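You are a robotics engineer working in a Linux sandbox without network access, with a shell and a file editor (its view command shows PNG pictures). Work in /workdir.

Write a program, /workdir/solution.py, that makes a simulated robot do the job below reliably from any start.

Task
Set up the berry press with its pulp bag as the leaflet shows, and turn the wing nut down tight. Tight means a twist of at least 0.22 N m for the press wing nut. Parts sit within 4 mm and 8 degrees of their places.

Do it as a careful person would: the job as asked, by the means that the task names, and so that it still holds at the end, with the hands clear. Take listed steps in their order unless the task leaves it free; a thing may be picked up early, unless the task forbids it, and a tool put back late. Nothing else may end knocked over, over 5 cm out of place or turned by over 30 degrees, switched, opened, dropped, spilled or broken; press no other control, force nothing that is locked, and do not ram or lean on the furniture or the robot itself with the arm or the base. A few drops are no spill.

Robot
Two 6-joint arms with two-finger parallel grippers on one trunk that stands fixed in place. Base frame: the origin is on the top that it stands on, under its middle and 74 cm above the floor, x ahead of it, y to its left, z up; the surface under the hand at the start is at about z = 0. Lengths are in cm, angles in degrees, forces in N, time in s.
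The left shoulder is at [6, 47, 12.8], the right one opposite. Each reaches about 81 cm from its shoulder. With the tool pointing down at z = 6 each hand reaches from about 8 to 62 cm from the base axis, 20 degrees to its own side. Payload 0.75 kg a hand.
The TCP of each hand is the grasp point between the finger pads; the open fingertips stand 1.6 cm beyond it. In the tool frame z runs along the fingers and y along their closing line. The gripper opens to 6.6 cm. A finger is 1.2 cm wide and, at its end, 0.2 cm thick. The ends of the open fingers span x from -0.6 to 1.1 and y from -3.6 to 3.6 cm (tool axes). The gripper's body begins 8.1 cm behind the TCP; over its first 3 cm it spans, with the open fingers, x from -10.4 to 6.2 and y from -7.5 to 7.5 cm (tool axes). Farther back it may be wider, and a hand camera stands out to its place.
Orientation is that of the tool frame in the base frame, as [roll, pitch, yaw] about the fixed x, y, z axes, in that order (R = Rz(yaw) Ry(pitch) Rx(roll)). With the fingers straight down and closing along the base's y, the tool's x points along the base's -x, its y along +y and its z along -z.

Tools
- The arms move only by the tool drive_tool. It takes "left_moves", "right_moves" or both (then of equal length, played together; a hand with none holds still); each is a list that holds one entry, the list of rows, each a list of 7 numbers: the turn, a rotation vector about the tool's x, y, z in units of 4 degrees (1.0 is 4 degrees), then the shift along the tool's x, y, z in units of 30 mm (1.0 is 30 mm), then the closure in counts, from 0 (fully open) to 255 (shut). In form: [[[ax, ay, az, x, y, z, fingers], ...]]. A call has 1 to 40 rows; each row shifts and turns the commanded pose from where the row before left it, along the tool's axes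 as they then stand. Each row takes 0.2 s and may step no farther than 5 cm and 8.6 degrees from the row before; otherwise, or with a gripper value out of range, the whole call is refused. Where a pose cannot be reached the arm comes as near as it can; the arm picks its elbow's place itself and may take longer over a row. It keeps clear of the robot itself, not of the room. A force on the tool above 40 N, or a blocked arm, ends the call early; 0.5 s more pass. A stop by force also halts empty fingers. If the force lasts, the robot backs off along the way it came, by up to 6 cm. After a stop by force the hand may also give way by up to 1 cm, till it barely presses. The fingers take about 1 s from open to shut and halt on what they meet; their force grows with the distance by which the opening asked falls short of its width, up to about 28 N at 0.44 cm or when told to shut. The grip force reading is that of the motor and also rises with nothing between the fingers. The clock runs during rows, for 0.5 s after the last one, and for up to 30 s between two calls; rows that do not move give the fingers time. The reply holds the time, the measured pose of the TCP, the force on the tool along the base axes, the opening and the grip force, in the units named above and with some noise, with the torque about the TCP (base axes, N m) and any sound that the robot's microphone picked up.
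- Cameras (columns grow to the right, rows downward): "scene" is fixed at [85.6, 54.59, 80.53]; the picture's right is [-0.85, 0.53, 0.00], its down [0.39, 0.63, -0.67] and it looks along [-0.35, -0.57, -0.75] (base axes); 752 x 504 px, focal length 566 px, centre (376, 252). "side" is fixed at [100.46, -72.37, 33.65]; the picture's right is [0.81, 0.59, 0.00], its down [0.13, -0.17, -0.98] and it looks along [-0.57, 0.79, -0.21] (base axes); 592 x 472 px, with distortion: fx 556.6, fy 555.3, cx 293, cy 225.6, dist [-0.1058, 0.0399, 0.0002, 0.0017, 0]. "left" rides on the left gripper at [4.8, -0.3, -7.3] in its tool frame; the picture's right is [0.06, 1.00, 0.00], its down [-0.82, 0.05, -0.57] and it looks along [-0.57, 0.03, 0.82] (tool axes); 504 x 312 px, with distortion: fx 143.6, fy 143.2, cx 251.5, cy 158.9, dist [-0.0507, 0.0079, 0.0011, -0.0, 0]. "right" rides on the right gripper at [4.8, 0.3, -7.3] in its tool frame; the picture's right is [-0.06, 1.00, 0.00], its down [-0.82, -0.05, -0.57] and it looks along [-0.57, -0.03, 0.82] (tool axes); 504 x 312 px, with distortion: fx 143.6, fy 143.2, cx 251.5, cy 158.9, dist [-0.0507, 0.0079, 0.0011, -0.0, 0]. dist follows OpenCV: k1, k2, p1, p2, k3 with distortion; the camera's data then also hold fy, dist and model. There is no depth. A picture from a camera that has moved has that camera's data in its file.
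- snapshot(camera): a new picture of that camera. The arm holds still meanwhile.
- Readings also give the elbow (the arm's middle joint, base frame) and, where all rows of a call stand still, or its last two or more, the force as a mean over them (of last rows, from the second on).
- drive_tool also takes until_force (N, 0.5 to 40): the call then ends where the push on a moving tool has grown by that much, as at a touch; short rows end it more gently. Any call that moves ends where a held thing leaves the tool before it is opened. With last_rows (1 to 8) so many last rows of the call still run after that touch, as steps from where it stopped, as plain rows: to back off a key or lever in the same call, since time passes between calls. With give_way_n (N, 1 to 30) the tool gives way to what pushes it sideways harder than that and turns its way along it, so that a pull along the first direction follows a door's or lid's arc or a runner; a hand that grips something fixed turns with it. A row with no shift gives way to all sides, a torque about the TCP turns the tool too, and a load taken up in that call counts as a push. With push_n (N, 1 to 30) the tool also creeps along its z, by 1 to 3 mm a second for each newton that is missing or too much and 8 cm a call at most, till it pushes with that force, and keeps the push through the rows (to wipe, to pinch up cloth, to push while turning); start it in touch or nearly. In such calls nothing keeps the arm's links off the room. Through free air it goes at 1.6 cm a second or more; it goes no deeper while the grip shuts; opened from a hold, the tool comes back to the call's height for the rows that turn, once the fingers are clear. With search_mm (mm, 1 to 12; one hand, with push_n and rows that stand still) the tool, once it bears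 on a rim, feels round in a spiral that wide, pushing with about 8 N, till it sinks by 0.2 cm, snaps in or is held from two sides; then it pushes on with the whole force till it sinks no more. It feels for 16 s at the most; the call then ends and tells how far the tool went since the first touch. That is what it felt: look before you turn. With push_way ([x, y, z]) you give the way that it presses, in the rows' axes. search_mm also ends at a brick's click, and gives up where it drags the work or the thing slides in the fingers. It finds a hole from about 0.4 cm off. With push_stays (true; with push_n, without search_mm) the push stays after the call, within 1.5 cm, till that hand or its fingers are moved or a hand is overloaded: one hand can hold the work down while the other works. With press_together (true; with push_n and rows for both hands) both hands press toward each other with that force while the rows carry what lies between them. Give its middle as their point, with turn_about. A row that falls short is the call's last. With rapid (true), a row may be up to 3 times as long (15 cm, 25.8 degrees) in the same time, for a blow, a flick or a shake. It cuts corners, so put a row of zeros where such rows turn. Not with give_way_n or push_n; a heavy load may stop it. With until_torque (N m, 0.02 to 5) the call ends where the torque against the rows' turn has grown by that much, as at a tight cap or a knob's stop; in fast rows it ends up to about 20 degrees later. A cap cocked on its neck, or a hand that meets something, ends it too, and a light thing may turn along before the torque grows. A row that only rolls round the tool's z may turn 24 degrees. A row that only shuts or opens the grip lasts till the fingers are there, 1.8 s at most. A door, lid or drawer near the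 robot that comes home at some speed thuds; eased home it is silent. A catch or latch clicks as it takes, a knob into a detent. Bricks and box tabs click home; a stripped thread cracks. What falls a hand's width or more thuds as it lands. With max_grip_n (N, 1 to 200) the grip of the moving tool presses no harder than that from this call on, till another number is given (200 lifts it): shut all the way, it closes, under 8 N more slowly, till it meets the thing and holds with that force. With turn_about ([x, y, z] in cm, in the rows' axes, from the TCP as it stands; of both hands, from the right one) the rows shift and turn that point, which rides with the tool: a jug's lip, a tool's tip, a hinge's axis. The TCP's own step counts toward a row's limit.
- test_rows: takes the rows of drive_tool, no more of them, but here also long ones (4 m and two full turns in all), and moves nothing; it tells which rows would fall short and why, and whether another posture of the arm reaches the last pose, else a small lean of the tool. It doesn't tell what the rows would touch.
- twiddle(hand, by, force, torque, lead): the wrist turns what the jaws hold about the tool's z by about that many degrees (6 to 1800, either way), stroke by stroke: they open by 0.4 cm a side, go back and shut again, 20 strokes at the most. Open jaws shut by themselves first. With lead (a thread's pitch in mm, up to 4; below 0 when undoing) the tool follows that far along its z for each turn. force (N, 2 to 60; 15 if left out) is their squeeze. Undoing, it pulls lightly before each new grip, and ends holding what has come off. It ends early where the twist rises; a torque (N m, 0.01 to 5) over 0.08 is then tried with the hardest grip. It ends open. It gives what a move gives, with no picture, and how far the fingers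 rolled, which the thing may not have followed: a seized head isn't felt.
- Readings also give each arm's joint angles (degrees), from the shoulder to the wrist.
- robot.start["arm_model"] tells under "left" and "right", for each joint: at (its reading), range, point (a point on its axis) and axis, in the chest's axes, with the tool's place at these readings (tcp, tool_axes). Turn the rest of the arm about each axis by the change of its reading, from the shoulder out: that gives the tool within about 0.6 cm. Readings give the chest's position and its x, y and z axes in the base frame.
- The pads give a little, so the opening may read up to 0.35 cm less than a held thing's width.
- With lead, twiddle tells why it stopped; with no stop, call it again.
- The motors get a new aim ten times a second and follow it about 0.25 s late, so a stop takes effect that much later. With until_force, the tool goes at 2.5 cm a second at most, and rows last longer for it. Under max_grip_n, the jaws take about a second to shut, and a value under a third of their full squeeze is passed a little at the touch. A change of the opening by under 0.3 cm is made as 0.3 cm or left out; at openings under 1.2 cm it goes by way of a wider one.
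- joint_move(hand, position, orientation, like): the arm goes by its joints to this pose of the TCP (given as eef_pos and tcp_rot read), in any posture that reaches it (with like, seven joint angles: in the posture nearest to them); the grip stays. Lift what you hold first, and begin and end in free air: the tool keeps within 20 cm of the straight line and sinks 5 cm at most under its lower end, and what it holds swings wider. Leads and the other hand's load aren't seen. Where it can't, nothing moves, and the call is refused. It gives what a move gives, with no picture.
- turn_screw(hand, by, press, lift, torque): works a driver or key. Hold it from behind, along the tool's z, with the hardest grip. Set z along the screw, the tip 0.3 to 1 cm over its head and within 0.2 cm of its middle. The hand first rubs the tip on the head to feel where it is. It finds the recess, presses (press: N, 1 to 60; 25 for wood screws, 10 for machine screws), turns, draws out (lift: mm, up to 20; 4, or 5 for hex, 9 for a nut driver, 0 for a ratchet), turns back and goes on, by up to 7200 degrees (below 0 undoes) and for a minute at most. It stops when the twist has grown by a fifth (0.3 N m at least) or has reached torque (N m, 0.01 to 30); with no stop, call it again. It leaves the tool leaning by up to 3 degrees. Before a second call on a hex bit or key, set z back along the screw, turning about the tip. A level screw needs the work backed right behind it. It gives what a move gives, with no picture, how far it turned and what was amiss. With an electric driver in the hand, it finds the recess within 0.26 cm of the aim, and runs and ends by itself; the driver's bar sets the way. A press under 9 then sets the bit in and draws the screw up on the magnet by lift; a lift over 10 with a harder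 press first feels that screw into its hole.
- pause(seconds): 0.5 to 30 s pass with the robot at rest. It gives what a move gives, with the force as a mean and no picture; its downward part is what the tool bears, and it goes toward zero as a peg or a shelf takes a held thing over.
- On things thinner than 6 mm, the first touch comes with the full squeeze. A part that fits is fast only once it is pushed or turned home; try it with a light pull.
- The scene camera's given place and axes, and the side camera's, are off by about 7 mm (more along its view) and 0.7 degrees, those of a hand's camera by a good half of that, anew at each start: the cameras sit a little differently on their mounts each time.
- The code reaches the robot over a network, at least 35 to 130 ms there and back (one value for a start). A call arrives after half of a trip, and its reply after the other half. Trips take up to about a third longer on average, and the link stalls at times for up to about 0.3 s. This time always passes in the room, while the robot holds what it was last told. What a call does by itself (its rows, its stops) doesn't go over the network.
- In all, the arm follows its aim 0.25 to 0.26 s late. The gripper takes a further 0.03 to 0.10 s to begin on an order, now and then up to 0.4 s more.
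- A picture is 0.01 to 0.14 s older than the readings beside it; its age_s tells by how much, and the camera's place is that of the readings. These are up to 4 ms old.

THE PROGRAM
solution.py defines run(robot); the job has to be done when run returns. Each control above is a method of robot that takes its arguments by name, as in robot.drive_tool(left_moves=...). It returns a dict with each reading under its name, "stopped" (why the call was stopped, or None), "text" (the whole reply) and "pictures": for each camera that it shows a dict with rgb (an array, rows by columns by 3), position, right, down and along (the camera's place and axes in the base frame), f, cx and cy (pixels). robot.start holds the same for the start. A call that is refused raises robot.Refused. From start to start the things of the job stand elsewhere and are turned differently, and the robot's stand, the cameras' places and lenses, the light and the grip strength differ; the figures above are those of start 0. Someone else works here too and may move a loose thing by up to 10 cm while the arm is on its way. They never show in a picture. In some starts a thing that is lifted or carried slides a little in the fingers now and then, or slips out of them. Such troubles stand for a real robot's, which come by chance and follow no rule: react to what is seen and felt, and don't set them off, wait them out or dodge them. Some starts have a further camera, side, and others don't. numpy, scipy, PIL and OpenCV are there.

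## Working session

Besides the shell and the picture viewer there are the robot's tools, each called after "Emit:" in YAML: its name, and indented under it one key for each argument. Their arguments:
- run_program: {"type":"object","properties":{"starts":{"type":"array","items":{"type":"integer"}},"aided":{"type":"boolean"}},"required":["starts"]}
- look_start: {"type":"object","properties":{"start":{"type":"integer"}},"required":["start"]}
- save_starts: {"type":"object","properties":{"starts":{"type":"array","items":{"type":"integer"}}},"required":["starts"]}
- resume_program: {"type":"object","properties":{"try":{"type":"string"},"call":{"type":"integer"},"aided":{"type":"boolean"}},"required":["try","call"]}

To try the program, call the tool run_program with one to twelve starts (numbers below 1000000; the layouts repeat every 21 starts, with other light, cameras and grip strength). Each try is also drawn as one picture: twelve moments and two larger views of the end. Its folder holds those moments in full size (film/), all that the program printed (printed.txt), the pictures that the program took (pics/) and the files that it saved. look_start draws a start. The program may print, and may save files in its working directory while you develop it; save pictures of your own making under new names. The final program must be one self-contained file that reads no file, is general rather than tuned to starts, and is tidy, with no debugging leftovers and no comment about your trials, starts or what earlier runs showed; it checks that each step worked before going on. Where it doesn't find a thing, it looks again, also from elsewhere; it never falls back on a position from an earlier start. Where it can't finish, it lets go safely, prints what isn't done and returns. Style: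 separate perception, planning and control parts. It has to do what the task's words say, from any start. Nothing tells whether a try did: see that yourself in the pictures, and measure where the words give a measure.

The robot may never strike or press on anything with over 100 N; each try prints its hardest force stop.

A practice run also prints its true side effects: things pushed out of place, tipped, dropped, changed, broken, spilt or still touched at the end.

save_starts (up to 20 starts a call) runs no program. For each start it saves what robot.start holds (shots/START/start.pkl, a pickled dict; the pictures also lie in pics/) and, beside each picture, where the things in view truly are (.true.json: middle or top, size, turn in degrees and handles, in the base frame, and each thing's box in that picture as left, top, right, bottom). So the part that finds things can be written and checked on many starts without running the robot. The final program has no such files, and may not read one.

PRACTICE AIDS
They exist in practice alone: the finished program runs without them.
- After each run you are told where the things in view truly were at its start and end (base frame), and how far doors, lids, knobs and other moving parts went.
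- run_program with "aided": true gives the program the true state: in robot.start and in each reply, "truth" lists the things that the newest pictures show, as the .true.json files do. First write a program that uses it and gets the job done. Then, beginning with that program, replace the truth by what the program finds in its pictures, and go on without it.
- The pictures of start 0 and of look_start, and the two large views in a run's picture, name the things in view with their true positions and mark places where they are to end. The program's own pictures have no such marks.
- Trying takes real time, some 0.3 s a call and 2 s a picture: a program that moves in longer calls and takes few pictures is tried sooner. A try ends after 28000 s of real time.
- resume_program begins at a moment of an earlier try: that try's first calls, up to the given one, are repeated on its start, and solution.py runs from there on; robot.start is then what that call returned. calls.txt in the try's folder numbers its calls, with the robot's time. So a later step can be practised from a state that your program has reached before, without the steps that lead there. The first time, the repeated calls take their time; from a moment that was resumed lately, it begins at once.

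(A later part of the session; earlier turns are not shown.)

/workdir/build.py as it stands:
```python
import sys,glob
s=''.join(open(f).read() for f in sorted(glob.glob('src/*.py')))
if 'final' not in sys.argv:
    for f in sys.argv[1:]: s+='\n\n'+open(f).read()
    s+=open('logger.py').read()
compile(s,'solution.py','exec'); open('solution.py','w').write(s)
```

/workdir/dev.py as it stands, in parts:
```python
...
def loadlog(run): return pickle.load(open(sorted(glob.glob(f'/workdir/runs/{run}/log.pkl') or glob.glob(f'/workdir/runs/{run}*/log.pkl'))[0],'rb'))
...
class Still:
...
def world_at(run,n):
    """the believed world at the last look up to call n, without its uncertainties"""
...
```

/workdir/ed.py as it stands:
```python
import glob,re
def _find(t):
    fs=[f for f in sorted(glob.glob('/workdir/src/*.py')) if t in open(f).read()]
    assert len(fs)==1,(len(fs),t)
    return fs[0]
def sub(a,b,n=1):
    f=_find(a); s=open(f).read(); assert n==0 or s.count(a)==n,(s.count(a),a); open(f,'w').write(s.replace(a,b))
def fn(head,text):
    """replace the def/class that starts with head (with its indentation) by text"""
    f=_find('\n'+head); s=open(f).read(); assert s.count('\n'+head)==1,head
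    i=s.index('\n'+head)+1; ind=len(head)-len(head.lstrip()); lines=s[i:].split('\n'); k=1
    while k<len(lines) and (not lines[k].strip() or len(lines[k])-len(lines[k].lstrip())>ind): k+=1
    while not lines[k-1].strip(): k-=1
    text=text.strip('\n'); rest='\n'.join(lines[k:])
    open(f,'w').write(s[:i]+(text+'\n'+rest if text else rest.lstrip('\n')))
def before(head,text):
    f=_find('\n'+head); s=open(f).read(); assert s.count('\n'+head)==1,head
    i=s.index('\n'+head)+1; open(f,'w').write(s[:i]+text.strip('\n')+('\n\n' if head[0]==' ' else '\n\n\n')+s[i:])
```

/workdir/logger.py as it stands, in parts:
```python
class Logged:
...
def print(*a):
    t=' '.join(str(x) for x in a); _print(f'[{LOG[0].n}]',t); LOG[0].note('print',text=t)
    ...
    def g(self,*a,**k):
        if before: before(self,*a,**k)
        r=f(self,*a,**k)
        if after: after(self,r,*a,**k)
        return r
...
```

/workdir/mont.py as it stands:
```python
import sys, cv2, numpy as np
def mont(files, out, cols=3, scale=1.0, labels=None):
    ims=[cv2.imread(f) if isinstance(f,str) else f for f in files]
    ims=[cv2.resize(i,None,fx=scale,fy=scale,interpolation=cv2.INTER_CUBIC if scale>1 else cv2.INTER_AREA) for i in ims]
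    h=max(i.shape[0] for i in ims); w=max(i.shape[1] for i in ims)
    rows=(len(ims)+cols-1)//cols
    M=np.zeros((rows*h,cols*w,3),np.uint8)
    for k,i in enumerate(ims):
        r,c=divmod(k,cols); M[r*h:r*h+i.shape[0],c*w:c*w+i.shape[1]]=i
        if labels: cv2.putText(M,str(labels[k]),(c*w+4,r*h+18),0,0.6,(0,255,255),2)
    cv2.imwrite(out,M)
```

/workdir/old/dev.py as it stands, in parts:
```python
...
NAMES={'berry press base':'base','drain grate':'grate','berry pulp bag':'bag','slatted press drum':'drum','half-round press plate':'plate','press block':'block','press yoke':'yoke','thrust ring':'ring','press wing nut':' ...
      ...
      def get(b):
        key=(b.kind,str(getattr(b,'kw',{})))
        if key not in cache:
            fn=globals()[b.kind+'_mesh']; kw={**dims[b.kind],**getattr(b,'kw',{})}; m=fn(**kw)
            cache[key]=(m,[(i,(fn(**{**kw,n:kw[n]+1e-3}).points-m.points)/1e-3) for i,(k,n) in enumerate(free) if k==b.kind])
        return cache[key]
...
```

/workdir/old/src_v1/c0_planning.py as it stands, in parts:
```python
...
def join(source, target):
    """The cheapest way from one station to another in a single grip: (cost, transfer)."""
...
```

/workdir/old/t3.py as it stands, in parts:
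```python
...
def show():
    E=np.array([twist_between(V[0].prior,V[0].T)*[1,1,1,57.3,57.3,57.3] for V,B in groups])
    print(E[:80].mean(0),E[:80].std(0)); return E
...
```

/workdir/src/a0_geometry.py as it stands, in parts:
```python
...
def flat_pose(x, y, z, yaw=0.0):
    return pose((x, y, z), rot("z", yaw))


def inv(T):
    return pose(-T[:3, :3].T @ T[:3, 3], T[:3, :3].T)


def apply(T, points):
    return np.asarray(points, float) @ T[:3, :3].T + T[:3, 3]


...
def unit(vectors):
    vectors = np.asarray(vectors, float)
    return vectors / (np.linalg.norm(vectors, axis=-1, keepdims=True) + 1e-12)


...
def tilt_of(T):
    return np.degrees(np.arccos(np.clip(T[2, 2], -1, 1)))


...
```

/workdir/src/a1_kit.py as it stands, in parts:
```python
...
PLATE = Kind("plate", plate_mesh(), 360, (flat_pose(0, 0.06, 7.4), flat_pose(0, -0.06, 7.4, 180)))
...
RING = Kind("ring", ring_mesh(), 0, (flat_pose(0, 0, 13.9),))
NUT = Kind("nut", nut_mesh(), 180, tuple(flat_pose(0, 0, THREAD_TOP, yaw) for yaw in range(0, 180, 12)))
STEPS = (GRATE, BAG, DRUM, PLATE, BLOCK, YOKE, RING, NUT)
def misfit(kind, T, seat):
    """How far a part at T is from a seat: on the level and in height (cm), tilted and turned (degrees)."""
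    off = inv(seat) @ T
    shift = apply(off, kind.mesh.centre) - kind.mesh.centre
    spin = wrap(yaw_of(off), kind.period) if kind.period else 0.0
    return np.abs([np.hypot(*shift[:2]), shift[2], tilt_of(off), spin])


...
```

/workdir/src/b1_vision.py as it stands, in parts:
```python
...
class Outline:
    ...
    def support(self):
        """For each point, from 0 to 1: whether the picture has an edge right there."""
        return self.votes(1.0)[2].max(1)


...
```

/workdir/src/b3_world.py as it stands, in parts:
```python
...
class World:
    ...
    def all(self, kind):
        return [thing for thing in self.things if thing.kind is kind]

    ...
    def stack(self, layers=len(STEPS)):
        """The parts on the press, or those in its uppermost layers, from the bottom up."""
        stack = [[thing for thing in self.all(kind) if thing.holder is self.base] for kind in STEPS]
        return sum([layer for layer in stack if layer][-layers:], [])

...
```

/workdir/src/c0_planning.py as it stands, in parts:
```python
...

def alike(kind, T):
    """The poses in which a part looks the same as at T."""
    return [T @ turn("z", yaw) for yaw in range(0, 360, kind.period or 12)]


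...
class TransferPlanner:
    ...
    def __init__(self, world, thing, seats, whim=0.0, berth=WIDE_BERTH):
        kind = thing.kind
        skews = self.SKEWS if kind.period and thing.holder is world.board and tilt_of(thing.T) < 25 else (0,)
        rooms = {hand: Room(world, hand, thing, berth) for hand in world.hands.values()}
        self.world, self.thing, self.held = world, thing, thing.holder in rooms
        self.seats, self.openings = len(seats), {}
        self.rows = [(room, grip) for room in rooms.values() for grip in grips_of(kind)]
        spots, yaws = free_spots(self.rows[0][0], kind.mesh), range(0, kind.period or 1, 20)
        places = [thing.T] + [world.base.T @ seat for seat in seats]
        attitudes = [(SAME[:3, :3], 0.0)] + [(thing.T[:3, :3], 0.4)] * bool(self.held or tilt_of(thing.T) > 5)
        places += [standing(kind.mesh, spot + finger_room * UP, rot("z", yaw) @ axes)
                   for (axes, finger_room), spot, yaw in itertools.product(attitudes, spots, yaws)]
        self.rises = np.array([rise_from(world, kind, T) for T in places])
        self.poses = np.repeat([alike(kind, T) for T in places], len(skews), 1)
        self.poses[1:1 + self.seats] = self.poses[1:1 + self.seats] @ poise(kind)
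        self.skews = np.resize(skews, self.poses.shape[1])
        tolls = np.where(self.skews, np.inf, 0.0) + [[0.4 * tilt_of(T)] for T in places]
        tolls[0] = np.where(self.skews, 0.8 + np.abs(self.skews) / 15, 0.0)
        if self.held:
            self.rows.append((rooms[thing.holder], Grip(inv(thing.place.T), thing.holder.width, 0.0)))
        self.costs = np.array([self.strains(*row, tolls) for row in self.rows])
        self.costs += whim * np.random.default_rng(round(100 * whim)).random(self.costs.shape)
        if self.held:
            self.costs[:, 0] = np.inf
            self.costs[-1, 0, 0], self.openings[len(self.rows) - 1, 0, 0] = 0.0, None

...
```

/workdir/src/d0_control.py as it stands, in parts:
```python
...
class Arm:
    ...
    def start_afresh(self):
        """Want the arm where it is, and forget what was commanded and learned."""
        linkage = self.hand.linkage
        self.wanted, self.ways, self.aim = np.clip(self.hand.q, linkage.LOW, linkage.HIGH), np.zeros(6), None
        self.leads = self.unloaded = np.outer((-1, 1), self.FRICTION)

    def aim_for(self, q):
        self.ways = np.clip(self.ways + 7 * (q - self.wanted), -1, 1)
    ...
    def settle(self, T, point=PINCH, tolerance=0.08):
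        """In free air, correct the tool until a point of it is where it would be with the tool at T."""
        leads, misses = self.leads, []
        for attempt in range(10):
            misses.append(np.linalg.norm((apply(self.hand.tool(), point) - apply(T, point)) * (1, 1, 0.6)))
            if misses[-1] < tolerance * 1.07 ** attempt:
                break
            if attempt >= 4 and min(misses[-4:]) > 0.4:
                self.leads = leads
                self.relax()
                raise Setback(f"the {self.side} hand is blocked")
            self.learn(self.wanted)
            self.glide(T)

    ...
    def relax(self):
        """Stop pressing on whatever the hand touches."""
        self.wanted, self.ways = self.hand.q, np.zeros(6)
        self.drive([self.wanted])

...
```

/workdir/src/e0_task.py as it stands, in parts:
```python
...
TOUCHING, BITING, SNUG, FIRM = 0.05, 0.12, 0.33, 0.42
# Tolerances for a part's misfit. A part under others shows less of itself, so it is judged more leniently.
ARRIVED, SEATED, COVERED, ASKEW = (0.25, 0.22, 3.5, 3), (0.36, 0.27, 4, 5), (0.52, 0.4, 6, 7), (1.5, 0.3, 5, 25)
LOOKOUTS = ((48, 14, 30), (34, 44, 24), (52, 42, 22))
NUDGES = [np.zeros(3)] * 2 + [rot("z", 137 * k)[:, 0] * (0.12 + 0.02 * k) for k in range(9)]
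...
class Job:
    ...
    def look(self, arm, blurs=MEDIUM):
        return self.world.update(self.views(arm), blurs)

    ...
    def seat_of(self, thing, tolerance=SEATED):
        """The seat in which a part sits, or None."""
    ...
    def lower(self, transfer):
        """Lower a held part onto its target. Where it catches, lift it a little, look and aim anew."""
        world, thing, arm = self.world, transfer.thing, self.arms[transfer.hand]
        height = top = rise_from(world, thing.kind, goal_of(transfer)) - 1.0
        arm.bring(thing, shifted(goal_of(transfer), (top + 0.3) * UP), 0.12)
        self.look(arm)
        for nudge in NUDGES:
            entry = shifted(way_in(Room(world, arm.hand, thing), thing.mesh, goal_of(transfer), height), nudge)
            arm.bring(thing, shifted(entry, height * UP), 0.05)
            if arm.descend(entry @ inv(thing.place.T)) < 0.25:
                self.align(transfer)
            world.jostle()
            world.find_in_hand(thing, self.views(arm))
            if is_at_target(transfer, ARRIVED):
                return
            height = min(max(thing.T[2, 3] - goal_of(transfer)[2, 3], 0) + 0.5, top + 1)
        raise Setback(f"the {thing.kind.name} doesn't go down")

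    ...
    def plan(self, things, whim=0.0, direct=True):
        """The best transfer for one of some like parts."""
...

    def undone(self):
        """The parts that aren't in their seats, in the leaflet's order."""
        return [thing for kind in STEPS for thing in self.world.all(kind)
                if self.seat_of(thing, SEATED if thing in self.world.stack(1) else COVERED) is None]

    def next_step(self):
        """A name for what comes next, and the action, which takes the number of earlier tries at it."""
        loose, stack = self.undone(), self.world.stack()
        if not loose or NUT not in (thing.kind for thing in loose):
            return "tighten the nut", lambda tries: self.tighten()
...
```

```bash
cd /workdir && export OMP_NUM_THREADS=1 OPENBLAS_NUM_THREADS=1; cat > se.py <<'EOF'
"""se.py prefixes: believed and true level seat errors at each survey"""
from dev import *
KINDS=[t.kind for t in World(Still(0)).things]; ALL={}
for run in sorted(f for p in sys.argv[1:] for f in glob.glob(f'runs/{p}*')):
    try: L=loadlog(os.path.basename(run))
    except Exception: continue
    H={}; truth=[]; step=''
    for name,k,d in L:
        if name=='snapshot' and d.get('truth'): truth=list(d['truth'])+(truth if k['camera']!='scene' else [])
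        if k=='print' and d['text'].split()[0] in('grasp','tighten'): step=(d['text'].split()+['TI'])[1][:2]
        if k=='look' and {'left','right'}<={v[1] for v in d['views']} and step:
            b=[u for u in truth if 'base' in u['name']]
            if not b: continue
            B=flat_pose(*b[0]['centre'][:2],.9,b[0]['yaw']); E=d['things'][1][0]
            for i,(kind,(T,known,holder,m)) in enumerate(zip(KINDS,d['things'])):
                if not kind.seats or kind is NUT or holder: continue
                S=min(kind.seats,key=lambda S:misfit(kind,inv(E)@T,S)[0]); e=misfit(kind,inv(E)@T,S)
                us=[u for u in truth if NAMES[u['name']]==kind.name]
                if e[0]>1 or not us: continue
                t=min(np.linalg.norm((apply(inv(B),u['centre'])-apply(S,kind.mesh.centre)+(S[:3,3]*[0,1,0] if kind is PLATE else 0))[:2]) for u in us)
                if t<1.5: H.setdefault((i,kind.name),[]).append((step,e[0],t))
    for (i,n),h in H.items():
        ALL.setdefault(n,[]).append((h[0][1],h[0][2],h[-1][2]))
        if max(max(x[1:]) for x in h)>.25: print(run[5:],n,' '.join(f'{s}:{100*e:.0f}/{100*t:.0f}' for s,e,t in h))
for n,a in ALL.items(): print(n,len(a),'believed, true first, true last: mean',np.mean(a,0),'p90',np.percentile(a,90,0),'max',np.max(a,0))
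EOF
python se.py 040 041 043 044 047 050
```

```text
040_start117 bag ba:15/20 dr:17/20 pl:26/20 pl:24/20 bl:24/20 bl:24/20 yo:24/20 yo:24/20 ri:24/20 nu:24/20 TI:24/22
040_start125 bag ba:22/20 dr:23/20 pl:27/20 pl:27/20 bl:27/20 bl:27/20 yo:28/22 ri:28/22 nu:28/22 TI:28/22
040_start127 bag ba:29/22 dr:16/10 pl:8/10 pl:8/10 pl:8/10 bl:8/10 bl:8/10 yo:8/10 ri:8/10 TI:8/14
041_start131 plate pl:4/7 bl:8/13 bl:10/13 yo:21/13 ri:23/13 nu:23/13 TI:27/13
041_start133 drum dr:13/10 pl:15/10 pl:20/22 pl:26/22 pl:10/10 bl:12/10 bl:10/10 yo:10/10 ri:9/10 nu:9/10 TI:9/10
041_start134 bag ba:20/14 dr:20/14 pl:27/14 pl:26/14 bl:26/14 bl:26/14 bl:26/14 yo:26/14 ri:27/14 nu:27/14 TI:24/14
041_start135 bag ba:28/20 dr:26/20 pl:23/20 pl:23/20 bl:23/20 bl:23/20 yo:23/20 ri:23/20 nu:24/20 TI:24/30
041_start135 plate pl:10/5 pl:5/5 bl:5/7 bl:3/5 yo:32/5 ri:42/5 nu:43/5 TI:45/5
041_start135 plate pl:8/22 bl:10/18 bl:10/18 yo:38/18 ri:38/18 nu:37/18 TI:38/18
041_start136 bag ba:30/22 dr:24/22 pl:28/22 pl:29/22 bl:30/22 bl:29/22 TI:30/22
041_start140 bag ba:27/20 dr:24/20 pl:33/20 pl:32/20 bl:32/20 bl:32/20 yo:32/20 ri:32/20 nu:32/22 TI:32/22
041_start141 bag ba:28/20 dr:29/20 dr:20/10 pl:26/10 pl:27/10 bl:27/10 bl:27/10 yo:27/10 yo:27/10 ri:27/10 nu:27/10 TI:27/10
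041_start142 drum dr:16/22 pl:18/22 pl:17/22 bl:24/22 bl:26/22 yo:24/22 ri:24/22 nu:24/22 TI:24/28
041_start142 plate pl:16/20 bl:23/28 bl:24/29 yo:28/29 ri:25/29 nu:24/29 TI:26/29
043_start136 bag ba:29/22 dr:29/22 pl:25/22 pl:25/22 bl:25/22 nu:25/32 TI:25/30
043_start137 bag ba:30/30 dr:32/30 pl:35/30 pl:34/30 bl:34/30 bl:34/30 yo:34/30 ri:34/30 nu:34/30 TI:38/30
043_start152 bag ba:27/28 dr:31/28 pl:27/28 pl:27/28 bl:27/28 bl:27/28 yo:27/28 ri:27/28 nu:27/28 TI:26/22
043_start154 bag ba:24/20 dr:23/20 pl:21/20 pl:22/20 pl:22/20 bl:22/20 bl:22/20 yo:22/20 ri:22/20 nu:22/20 TI:22/30
044_start156 bag ba:24/20 dr:24/20 pl:24/20 pl:25/20 bl:25/20 bl:25/20 yo:25/20 ri:25/20 nu:25/20 TI:25/20
044_start157 block bl:8/5 bl:8/5 bl:14/18 yo:19/26 ri:18/26 nu:20/26 TI:21/13
044_start158 drum dr:6/10 pl:10/10 pl:16/20 bl:25/20 bl:28/20 yo:27/20 ri:27/20 nu:26/20 TI:27/32
044_start160 block bl:16/32 bl:18/32 bl:29/32 yo:23/23 ri:24/23 nu:22/23 TI:21/23
044_start161 bag ba:23/20 dr:26/20 pl:28/20 pl:27/20 bl:27/20 bl:28/20 yo:28/20 ri:28/20 ri:28/20 ri:28/20 nu:28/22 TI:28/22
047_start1002 plate pl:13/21 pl:16/21 bl:16/21 bl:24/26 bl:21/21 yo:21/21 ri:28/21 nu:24/21 TI:22/21
047_start165 bag ba:42/36 ba:14/14 dr:24/10 pl:18/14 pl:18/14 bl:18/14 bl:18/14 yo:19/14 ri:19/14 nu:19/14 TI:19/14
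047_start165 plate pl:9/5 pl:11/5 bl:10/26 bl:8/16 yo:14/16 ri:15/16 nu:14/16 TI:12/11
050_start1024 bag ba:18/14 dr:17/14 pl:21/14 pl:20/28 bl:20/28 bl:20/28 yo:20/28 ri:20/28 nu:20/28 nu:20/28 TI:19/28
050_start500017 bag ba:18/20 dr:19/20 pl:21/20 pl:21/20 pl:20/20 pl:27/20 bl:27/20 bl:27/20 yo:27/20 ri:27/20 ri:27/22 nu:27/22 TI:27/20
050_start98765 plate pl:12/13 pl:11/13 bl:10/13 bl:19/13 yo:47/13 ri:28/13 nu:26/13 TI:20/8
050_start98765 plate pl:8/11 bl:15/11 bl:22/11 yo:47/11 ri:24/11 nu:22/11 TI:19/15
grate 44 believed, true first, true last: mean [0.1  0.08 0.08] p90 [0.15 0.14 0.13] max [0.17 0.2  0.14]
bag 44 believed, true first, true last: mean [0.19 0.16 0.14] p90 [0.28 0.22 0.27] max [0.42 0.36 0.3 ]
drum 44 believed, true first, true last: mean [0.09 0.11 0.12] p90 [0.15 0.2  0.22] max [0.18 0.22 0.32]
plate 88 believed, true first, true last: mean [0.09 0.1  0.11] p90 [0.14 0.19 0.18] max [0.23 0.24 0.29]
block 88 believed, true first, true last: mean [0.09 0.11 0.1 ] p90 [0.17 0.19 0.17] max [0.22 0.32 0.23]
yoke 44 believed, true first, true last: mean [0.08 0.1  0.09] p90 [0.11 0.14 0.14] max [0.16 0.22 0.14]
ring 44 believed, true first, true last: mean [0.07 0.09 0.09] p90 [0.1  0.14 0.14] max [0.14 0.2  0.14]
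```

```bash
cd /workdir && export OMP_NUM_THREADS=1 OPENBLAS_NUM_THREADS=1; cat > se2.py <<'EOF'
"""se2.py prefixes: greatest believed misfits at surveys, by kind and depth in the stack"""
from dev import *
KINDS=[t.kind for t in World(Still(0)).things]; ALL={}
for run in sorted(f for p in sys.argv[1:] for f in glob.glob(f'runs/{p}*')):
    try: L=loadlog(os.path.basename(run))
    except Exception: continue
    for name,k,d in L:
        if k=='look' and {'left','right'}<={v[1] for v in d['views']}:
            E=d['things'][1][0]; st=[]
            for kind,(T,known,holder,m) in zip(KINDS,d['things']):
                if not kind.seats or holder or not known: continue
                e=min((misfit(kind,inv(E)@T,S) for S in kind.seats),key=lambda e:e[0])
                if e[0]<1: st.append((kind,e))
            if st and NUT not in [k for k,e in st]:
                top=max(STEPS.index(k) for k,e in st)
                for kind,e in st: ALL.setdefault((STEPS.index(kind),min(top-STEPS.index(kind),2)),[]).append(e)
for i,kind in enumerate(STEPS[:-1]): print(kind.name,*[np.max(ALL[i,j],0) for j in range(3) if (i,j) in ALL])
EOF
python se2.py 040 041 043 044 047 050
```

```text
grate [0.17 0.11 0.8  0.  ] [0.18 0.11 1.14 0.  ] [0.19 0.08 1.24 0.  ]
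bag [0.42 0.06 1.51 0.  ] [0.32 0.05 1.17 0.  ] [0.35 0.06 1.09 0.  ]
drum [0.18 0.11 0.45 0.  ] [0.26 0.12 0.35 0.  ] [0.28 0.12 0.41 0.  ]
plate [0.23 0.13 1.39 2.85] [0.24 0.09 1.29 1.67] [0.47 0.13 1.44 3.56]
block [0.29 0.12 2.39 1.18] [0.23 0.08 1.85 1.82] [0.24 0.09 1.54 1.52]
yoke [0.16 0.08 0.84 0.92] [0.17 0.08 0.8  0.91]
ring [0.14 0.09 2.81 0.  ]
```

```bash
cd /workdir && export OMP_NUM_THREADS=1 OPENBLAS_NUM_THREADS=1; cp -r src old/src_048 && cat > tmp/e.py <<'EOF'
import sys; sys.path.insert(0,'/workdir')
from ed import *
before('def alike(kind, T):','''
def blindness(kind, hand, grip):
    """A cost for seating the ring in a grip where the hand's camera sees it edge on, so that its tilt doesn't show."""
    sight = unit(apply(grip.tool, hand.given_mount[:3, 3]) - kind.mesh.centre)
    return 6 * max(1 - abs(sight[2]) / 0.3, 0) if kind is RING else 0.0
''')
sub('''        self.costs += whim *''','''        self.costs[:, 1:1 + self.seats] += [[[blindness(kind, room.hand, grip)]] for room, grip in self.rows]
        self.costs += whim *''')
sub('''                self.leads = leads
                self.relax()
''','''                self.leads = self.unloaded
                self.relax()
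''')
sub('''        leads, misses = self.leads, []
''','''        misses = []
''')
sub('''        self.look(arm)
        for nudge in NUDGES:
''','''        self.look(arm)
        leads_in_free_air = arm.leads
        for nudge in NUDGES:
            arm.leads = leads_in_free_air
''')
sub('''# Tolerances for a part's misfit. A part under others shows less of itself, so it is judged more leniently.
ARRIVED, SEATED, COVERED, ASKEW = (0.25, 0.22, 3.5, 3), (0.36, 0.27, 4, 5), (0.52, 0.4, 6, 7), (1.5, 0.3, 5, 25)
''','''# Tolerances for a part's misfit.
ARRIVED, SEATED, ASKEW = np.array([(0.25, 0.22, 3.5, 3), (0.31, 0.27, 4, 5), (1.5, 0.3, 5, 25)])
''')
fn('    def undone(self):','''
    def undone(self):
        """The parts that aren't in their seats, in order. Covered ones show less, so they are judged more leniently."""
        def tolerance(thing):
            return SEATED * (1 + sum(thing not in self.world.stack(layers) for layers in (1, 2)) / 3)

        things = [thing for kind in STEPS for thing in self.world.all(kind)]
        return [thing for thing in things if self.seat_of(thing, tolerance(thing)) is None]
''')
EOF
python tmp/e.py && python build.py && python unused.py; cat > t17.py <<'EOF'
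from dev import *
for run in sorted(f for p in sys.argv[1:] for f in glob.glob(f'runs/{p}*')):
    r=os.path.basename(run); L=loadlog(r); g=[d for n,k,d in L if k=='print' and d['text'].startswith('grasp ring')][0]
    w,j=world_at(r,g['n']); t0=time.time(); x=j.plan(w.all(RING))
    print(r,g['text'][11:],'->',f'{x.hand.side} cost {x.cost:.1f} {x.support.kind.name}{" AIR"*bool(x.sequel)} lean {180-tilt_of(x.target@x.grip.tool):.0f} {time.time()-t0:.1f}s')
EOF
python t17.py 040 041 050
```

```text
[] 2203
040_start108 right cost 2.5 skew 0 base lean 72 -> right cost 5.8 base lean 72 3.3s
040_start117 left cost 0.6 skew 0 base lean 54 -> left cost 0.7 base lean 45 2.5s
040_start123 left cost 0.2 skew 0 base lean 18 -> left cost 0.2 base lean 18 0.9s
040_start124 left cost 0.2 skew 0 base lean 18 -> left cost 0.2 base lean 18 1.0s
040_start125 left cost 0.8 skew 0 base lean 36 -> left cost 0.8 base lean 36 1.4s
040_start126 left cost 0.4 skew 0 base lean 27 -> left cost 0.4 base lean 27 1.0s
040_start127 left cost 0.8 skew 0 base lean 36 -> left cost 0.8 base lean 36 1.4s
040_start128 right cost 0.6 skew 0 base lean 45 -> right cost 0.6 base lean 45 1.8s
041_start130 right cost 0.7 skew 0 base lean 54 -> right cost 0.9 base lean 45 5.1s
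041_start131 left cost 0.5 skew 0 base lean 36 -> left cost 0.5 base lean 36 0.8s
041_start132 left cost 0.8 skew 0 base lean 36 -> left cost 0.8 base lean 36 1.8s
041_start133 left cost 1.6 skew 0 base lean 72 -> left cost 4.9 base lean 72 3.3s
041_start134 right cost 0.7 skew 0 base lean 54 -> right cost 0.7 base lean 45 2.2s
041_start135 left cost 0.3 skew 0 base lean 27 -> left cost 0.3 base lean 27 0.8s
041_start136 left cost 0.8 skew 0 base lean 36 -> left cost 0.8 base lean 36 1.6s
041_start137 left cost 0.5 skew 0 base lean 36 -> left cost 0.5 base lean 36 1.6s
041_start139 right cost 1.0 skew 0 base lean 54 -> right cost 1.6 base lean 45 4.6s
041_start140 right cost 0.3 skew 0 base lean 36 -> right cost 0.3 base lean 36 1.6s
041_start141 right cost 0.6 skew 0 base lean 45 -> right cost 0.6 base lean 45 3.9s
041_start142 left cost 2.2 skew 0 base lean 54 -> left cost 2.9 base lean 36 6.9s
050_start1012 right cost 0.8 skew 0 base lean 54 -> right cost 0.9 base lean 45 5.5s
050_start1023 right cost 0.6 skew 0 base lean 45 -> right cost 0.6 base lean 45 3.7s
050_start1024 right cost 2.0 skew 0 base lean 54 -> left cost 2.8 base lean 36 7.3s
050_start1026 left cost 0.2 skew 0 base lean 18 -> left cost 0.2 base lean 18 0.7s
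050_start500017 left cost 2.2 skew 0 base lean 72 -> left cost 5.4 base lean 72 3.8s
050_start98765 right cost 0.7 skew 0 base lean 45 -> right cost 0.7 base lean 45 1.9s
```

Emit:
run_program:
  starts: [1012,500017,1011,166,167,168,175,171]
  aided: true

```text
start 1012: the program ran to its end; ended at 1505 s after 1180 calls; force stops 0; side effects: none; picture: runs/051_start1012/film.png
truly, at the start (base frame, cm): berry press base middle [41.3, -1.9, 9.3], turned 91.0 degrees; drain grate middle [54.9, -13.2, 2.2], turned 91.0 degrees; berry pulp bag middle [58.1, -27.9, 2.9], turned -178.0 degrees; slatted press drum middle [38.1, -23.0, 4.4], turned 91.0 degrees; half-round press plate middle [33.9, 14.9, 2.5], turned 91.0 degrees; press block middle [38.9, 24.2, 1.9], turned 93.0 degrees; half-round press plate middle [44.1, 15.1, 2.5], turned -89.0 degrees; press block middle [57.8, 23.3, 1.9], turned 91.0 degrees; press yoke middle [60.0, 16.6, 2.2], turned -136.0 degrees; thrust ring middle [54.8, -3.2, 1.4], turned -38.0 degrees; press wing nut middle [55.2, 27.8, 2.3], turned 173.0 degrees; leaflet middle [19.4, -2.3, 14.2], turned 91.0 degrees; project board middle [35.8, -2.0, 0.5], turned 91.0 degrees
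truly, at the end (base frame, cm): berry press base middle [41.3, -2.0, 9.3], turned 91.0 degrees; berry pulp bag middle [41.3, -2.0, 6.3], turned -96.0 degrees; slatted press drum middle [41.2, -1.9, 7.2], turned 105.0 degrees; half-round press plate middle [38.6, -1.9, 9.9], turned 91.0 degrees; press block middle [41.3, 0.2, 11.9], turned -89.0 degrees; half-round press plate middle [44.0, -1.9, 9.9], turned -89.0 degrees; press block middle [41.3, -4.0, 11.9], turned -89.0 degrees; press yoke middle [41.2, -1.9, 13.6], turned -90.0 degrees; thrust ring middle [41.3, -1.9, 15.4], turned 15.0 degrees; press wing nut middle [41.3, -2.0, 17.3], turned 71.0 degrees; project board middle [35.8, -2.0, 0.5], turned 91.0 degrees; leaflet middle [19.4, -2.3, 14.2], turned 91.0 degrees
[647]     match 0.42 err 0.4 true tilt 0 z 1.4
[1180] The press is set up and its wing nut is tight.

start 500017: the program ran to its end; ended at 1414 s after 1155 calls; force stops 0; side effects: none; picture: runs/051_start500017/film.png
truly, at the start (base frame, cm): berry press base middle [42.9, -2.3, 9.3], turned 87.0 degrees; drain grate middle [58.0, -14.7, 2.2], turned -82.0 degrees; berry pulp bag middle [52.6, -36.7, 2.9], turned 95.0 degrees; slatted press drum middle [38.3, -23.1, 4.4], turned 87.0 degrees; half-round press plate middle [36.7, 15.0, 2.5], turned 87.0 degrees; press block middle [42.2, 23.9, 1.9], turned 89.0 degrees; half-round press plate middle [49.9, 14.8, 2.5], turned 113.0 degrees; press block middle [34.3, 27.0, 1.9], turned 5.0 degrees; press yoke middle [60.6, 18.4, 2.2], turned -47.0 degrees; thrust ring middle [64.9, 3.0, 1.1], turned -39.0 degrees; press wing nut middle [53.5, 34.0, 1.3], turned 40.0 degrees; leaflet middle [21.0, -1.2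, 14.2], turned 87.0 degrees; project board middle [37.4, -2.0, 0.5], turned 87.0 degrees
truly, at the end (base frame, cm): berry press base middle [42.9, -2.3, 9.3], turned 87.0 degrees; berry pulp bag middle [42.8, -2.3, 6.3], turned 69.0 degrees; slatted press drum middle [42.9, -2.3, 7.2], turned 31.0 degrees; half-round press plate middle [45.6, -2.4, 9.9], turned -93.0 degrees; press block middle [42.8, -4.4, 11.9], turned 87.0 degrees; half-round press plate middle [40.3, -2.1, 9.9], turned 87.0 degrees; press block middle [42.9, -0.2, 11.9], turned 87.0 degrees; press yoke middle [42.9, -2.2, 13.6], turned -93.0 degrees; thrust ring middle [42.9, -2.3, 15.4], turned -111.0 degrees; press wing nut middle [42.9, -2.3, 17.3], turned -125.0 degrees; project board middle [37.4, -2.0, 0.5], turned 87.0 degrees; leaflet middle [21.1, -1.2, 14.2], turned 87.0 degrees
[1155] The press is set up and its wing nut is tight.

start 1011: the program ran to its end; ended at 1282 s after 1086 calls; force stops 0; side effects: none; picture: runs/051_start1011/film.png
truly, at the start (base frame, cm): berry press base middle [40.7, 0.8, 9.3], turned 93.0 degrees; drain grate middle [54.8, -10.0, 2.2], turned 93.0 degrees; berry pulp bag middle [60.0, -25.3, 2.9], turned 92.0 degrees; slatted press drum middle [40.6, -25.4, 4.4], turned 153.0 degrees; half-round press plate middle [32.7, 17.3, 2.5], turned 93.0 degrees; press block middle [37.3, 26.8, 1.9], turned 95.0 degrees; half-round press plate middle [42.9, 17.9, 2.5], turned -87.0 degrees; press block middle [26.1, 29.7, 1.9], turned 19.0 degrees; press yoke middle [54.0, 20.7, 2.2], turned -6.0 degrees; thrust ring middle [62.8, -0.2, 1.0], turned -90.0 degrees; press wing nut middle [59.0, 27.4, 2.3], turned 161.0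 degrees; leaflet middle [18.9, -0.5, 14.2], turned 93.0 degrees; project board middle [35.2, 0.4, 0.5], turned 93.0 degrees
truly, at the end (base frame, cm): berry press base middle [40.7, 0.8, 9.3], turned 93.0 degrees; berry pulp bag middle [40.6, 0.8, 6.3], turned 120.0 degrees; slatted press drum middle [40.4, 0.9, 7.2], turned 100.0 degrees; half-round press plate middle [37.8, 0.7, 9.9], turned 93.0 degrees; press block middle [40.5, 2.9, 11.9], turned -86.0 degrees; half-round press plate middle [43.2, 1.0, 9.9], turned -87.0 degrees; press block middle [40.8, -1.3, 11.9], turned 93.0 degrees; press yoke middle [40.6, 0.8, 13.6], turned -87.0 degrees; thrust ring middle [40.7, 0.8, 15.4], turned 15.0 degrees; press wing nut middle [40.7, 0.8, 17.3], turned 41.0 degrees; project board middle [35.2, 0.4, 0.5], turned 93.0 degrees; leaflet middle [18.9, -0.5, 14.2], turned 93.0 degrees
[126]  find bag True was 0.09 moved 5.5 [-22.9 -14.3   0. ] tilt 0
[126]     match 0.64 err 0.4 true tilt 0 z 2.9
[126] Setback: the bag isn't where it was
[1086] The press is set up and its wing nut is tight.

start 166: the program ran to its end; ended at 1281 s after 1057 calls; force stops 0; side effects: none; picture: runs/051_start166/film.png
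truly, at the start (base frame, cm): berry press base middle [42.5, 3.0, 9.3], turned 96.0 degrees; drain grate middle [60.5, 2.9, 2.2], turned -38.0 degrees; berry pulp bag middle [57.7, -18.6, 2.9], turned 176.0 degrees; slatted press drum middle [41.4, -18.3, 4.4], turned 96.0 degrees; half-round press plate middle [33.5, 19.1, 2.5], turned 96.0 degrees; press block middle [37.5, 28.8, 1.9], turned 98.0 degrees; half-round press plate middle [43.7, 20.2, 2.5], turned -84.0 degrees; press block middle [45.1, 36.2, 1.9], turned -8.0 degrees; press yoke middle [55.6, 24.4, 2.2], turned -153.0 degrees; thrust ring middle [57.5, 14.5, 1.4], turned 137.0 degrees; press wing nut middle [54.7, 36.7, 2.3], turned -121.0 degrees; leaflet middle [20.7, 0.5, 14.2], turned 96.0 degrees; project board middle [37.0, 2.4, 0.5], turned 96.0 degrees
truly, at the end (base frame, cm): berry press base middle [42.4, 3.0, 9.3], turned 96.0 degrees; berry pulp bag middle [42.2, 2.9, 6.3], turned -164.0 degrees; slatted press drum middle [42.2, 3.0, 7.2], turned 4.0 degrees; half-round press plate middle [39.7, 2.8, 9.9], turned 96.0 degrees; press block middle [42.6, 1.0, 11.9], turned -84.0 degrees; half-round press plate middle [45.0, 3.4, 9.9], turned -84.0 degrees; press block middle [42.1, 5.2, 11.9], turned -85.0 degrees; press yoke middle [42.3, 3.1, 13.6], turned 96.0 degrees; thrust ring middle [42.3, 3.0, 15.4], turned 125.0 degrees; press wing nut middle [42.4, 3.0, 17.3], turned -112.0 degrees; project board middle [37.0, 2.4, 0.5], turned 96.0 degrees; leaflet middle [20.7, 0.5, 14.2], turned 96.0 degrees
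[1057] The press is set up and its wing nut is tight.

start 167: the program ran to its end; ended at 1361 s after 1080 calls; force stops 0; side effects: none; picture: runs/051_start167/film.png
truly, at the start (base frame, cm): berry press base middle [46.2, -3.1, 9.3], turned 84.0 degrees; drain grate middle [62.8, -7.1, 2.2], turned 148.0 degrees; berry pulp bag middle [55.4, -34.0, 2.9], turned -34.0 degrees; slatted press drum middle [40.7, -23.7, 4.4], turned 84.0 degrees; half-round press plate middle [40.8, 14.5, 2.5], turned 84.0 degrees; press block middle [46.8, 23.2, 1.9], turned 86.0 degrees; half-round press plate middle [51.0, 13.5, 2.5], turned -96.0 degrees; press block middle [39.1, 26.4, 1.9], turned 160.0 degrees; press yoke middle [63.2, 27.4, 2.2], turned -24.0 degrees; thrust ring middle [67.0, 20.6, 1.4], turned 21.0 degrees; press wing nut middle [46.7, 27.3, 2.3], turned -3.0 degrees; leaflet middle [24.4, -1.0, 14.2], turned 84.0 degrees; project board middle [40.7, -2.6, 0.5], turned 84.0 degrees
truly, at the end (base frame, cm): berry press base middle [46.1, -3.1, 9.3], turned 84.0 degrees; berry pulp bag middle [46.0, -3.3, 6.3], turned 29.0 degrees; slatted press drum middle [46.1, -3.3, 7.2], turned -11.0 degrees; half-round press plate middle [43.5, -2.9, 9.9], turned 84.0 degrees; press block middle [45.9, -5.3, 11.9], turned -96.0 degrees; half-round press plate middle [48.7, -3.4, 9.9], turned -96.0 degrees; press block middle [46.4, -1.0, 11.9], turned -96.0 degrees; press yoke middle [46.1, -3.1, 13.6], turned -96.0 degrees; thrust ring middle [46.1, -3.1, 15.4], turned -18.0 degrees; press wing nut middle [46.1, -3.1, 17.3], turned -99.0 degrees; leaflet middle [24.5, -1.0, 14.2], turned 84.0 degrees; project board middle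 [40.7, -2.6, 0.5], turned 84.0 degrees
[1080] The press is set up and its wing nut is tight.

start 168: the program ran to its end; ended at 1285 s after 988 calls; force stops 0; side effects: none; picture: runs/051_start168/film.png
truly, at the start (base frame, cm): berry press base middle [40.2, -1.3, 9.3], turned 87.0 degrees; drain grate middle [53.1, -13.5, 2.2], turned 87.0 degrees; berry pulp bag middle [51.0, -31.5, 2.9], turned 25.0 degrees; slatted press drum middle [35.6, -22.1, 4.4], turned 87.0 degrees; half-round press plate middle [33.9, 16.0, 2.5], turned 87.0 degrees; press block middle [39.5, 25.0, 1.9], turned 89.0 degrees; half-round press plate middle [52.3, 15.6, 2.5], turned 103.0 degrees; press block middle [29.7, 29.8, 1.9], turned -81.0 degrees; press yoke middle [57.2, -2.7, 2.2], turned 30.0 degrees; thrust ring middle [41.1, 31.1, 1.4], turned -81.0 degrees; press wing nut middle [50.6, 34.9, 1.7], turned -98.0 degrees; leaflet middle [18.3, -0.2, 14.2], turned 87.0 degrees; project board middle [34.7, -1.0, 0.5], turned 87.0 degrees
truly, at the end (base frame, cm): berry press base middle [40.2, -1.3, 9.3], turned 87.0 degrees; berry pulp bag middle [40.1, -1.4, 6.3], turned 16.0 degrees; slatted press drum middle [40.1, -1.3, 7.2], turned 26.0 degrees; half-round press plate middle [42.7, -1.5, 9.9], turned -93.0 degrees; press block middle [40.2, 0.7, 11.9], turned -92.0 degrees; half-round press plate middle [37.5, -1.3, 9.9], turned 87.0 degrees; press block middle [40.0, -3.4, 11.9], turned 88.0 degrees; press yoke middle [40.1, -1.4, 13.6], turned 87.0 degrees; thrust ring middle [40.1, -1.3, 15.4], turned -58.0 degrees; press wing nut middle [40.2, -1.3, 17.3], turned 0.0 degrees; project board middle [34.7, -1.1, 0.5], turned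 87.0 degrees; leaflet middle [18.3, -0.2, 14.2], turned 87.0 degrees
[988] The press is set up and its wing nut is tight.

start 175: the program ran to its end; ended at 1456 s after 1154 calls; force stops 0; side effects: none; picture: runs/051_start175/film.png
truly, at the start (base frame, cm): berry press base middle [42.9, -2.3, 9.3], turned 87.0 degrees; drain grate middle [58.0, -14.7, 2.2], turned -82.0 degrees; berry pulp bag middle [52.6, -36.7, 2.9], turned 95.0 degrees; slatted press drum middle [38.3, -23.1, 4.4], turned 87.0 degrees; half-round press plate middle [36.7, 15.0, 2.5], turned 87.0 degrees; press block middle [42.3, 23.9, 1.9], turned 89.0 degrees; half-round press plate middle [49.9, 14.8, 2.5], turned 113.0 degrees; press block middle [34.3, 26.9, 1.9], turned 5.0 degrees; press yoke middle [60.6, 18.4, 2.2], turned -47.0 degrees; thrust ring middle [64.9, 3.0, 1.1], turned -39.0 degrees; press wing nut middle [53.5, 34.0, 1.3], turned 40.0 degrees; leaflet middle [21.0, -1.2, 14.2], turned 87.0 degrees; project board middle [37.4, -2.1, 0.5], turned 87.0 degrees
truly, at the end (base frame, cm): berry press base middle [42.9, -2.4, 9.3], turned 86.0 degrees; berry pulp bag middle [42.9, -2.5, 6.3], turned 74.0 degrees; slatted press drum middle [42.9, -2.4, 7.2], turned 42.0 degrees; half-round press plate middle [45.7, -2.6, 9.9], turned -94.0 degrees; press block middle [42.7, -4.5, 11.9], turned 86.0 degrees; half-round press plate middle [40.3, -2.3, 9.9], turned 87.0 degrees; press block middle [43.2, -0.4, 11.9], turned 87.0 degrees; press yoke middle [43.0, -2.3, 13.6], turned -93.0 degrees; thrust ring middle [43.0, -2.4, 15.4], turned -103.0 degrees; press wing nut middle [42.9, -2.4, 17.3], turned 180.0 degrees; project board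 middle [37.4, -2.1, 0.5], turned 87.0 degrees; leaflet middle [21.0, -1.2, 14.2], turned 87.0 degrees
[735] Setback: the left hand is empty
[745]  find nut True was 0.00 moved 2.8 [35.8 -9.6  0.2] tilt 88
[745]     match 0.59 err 0.5 true tilt 90 z 1.3
[1154] The press is set up and its wing nut is tight.

start 171: the program ran to its end; ended at 1306 s after 1056 calls; force stops 0; side effects: none; picture: runs/051_start171/film.png
truly, at the start (base frame, cm): berry press base middle [40.7, 0.8, 9.3], turned 93.0 degrees; drain grate middle [54.9, -10.0, 2.2], turned 93.0 degrees; berry pulp bag middle [60.0, -25.3, 2.9], turned 92.0 degrees; slatted press drum middle [40.6, -25.4, 4.4], turned 153.0 degrees; half-round press plate middle [32.7, 17.3, 2.5], turned 93.0 degrees; press block middle [37.3, 26.8, 1.9], turned 95.0 degrees; half-round press plate middle [42.9, 17.9, 2.5], turned -87.0 degrees; press block middle [26.1, 29.7, 1.9], turned 19.0 degrees; press yoke middle [54.0, 20.7, 2.2], turned -6.0 degrees; thrust ring middle [62.8, -0.2, 1.0], turned -90.0 degrees; press wing nut middle [58.9, 27.4, 2.3], turned 161.0 degrees; leaflet middle [18.9, -0.5, 14.2], turned 93.0 degrees; project board middle [35.2, 0.5, 0.5], turned 93.0 degrees
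truly, at the end (base frame, cm): berry press base middle [40.7, 0.8, 9.3], turned 93.0 degrees; berry pulp bag middle [40.6, 0.7, 6.3], turned 80.0 degrees; slatted press drum middle [40.5, 0.9, 7.2], turned 103.0 degrees; half-round press plate middle [37.9, 0.6, 9.9], turned 93.0 degrees; press block middle [40.5, 2.9, 11.9], turned -87.0 degrees; half-round press plate middle [43.2, 0.9, 9.9], turned -86.0 degrees; press block middle [40.7, -1.2, 11.9], turned 93.0 degrees; press yoke middle [40.6, 0.8, 13.6], turned -86.0 degrees; thrust ring middle [40.6, 0.8, 15.4], turned -1.0 degrees; press wing nut middle [40.7, 0.8, 17.3], turned 38.0 degrees; project board middle [35.2, 0.5, 0.5], turned 93.0 degrees; leaflet middle [18.9, -0.5, 14.2], turned 93.0 degrees
[1056] The press is set up and its wing nut is tight.
```

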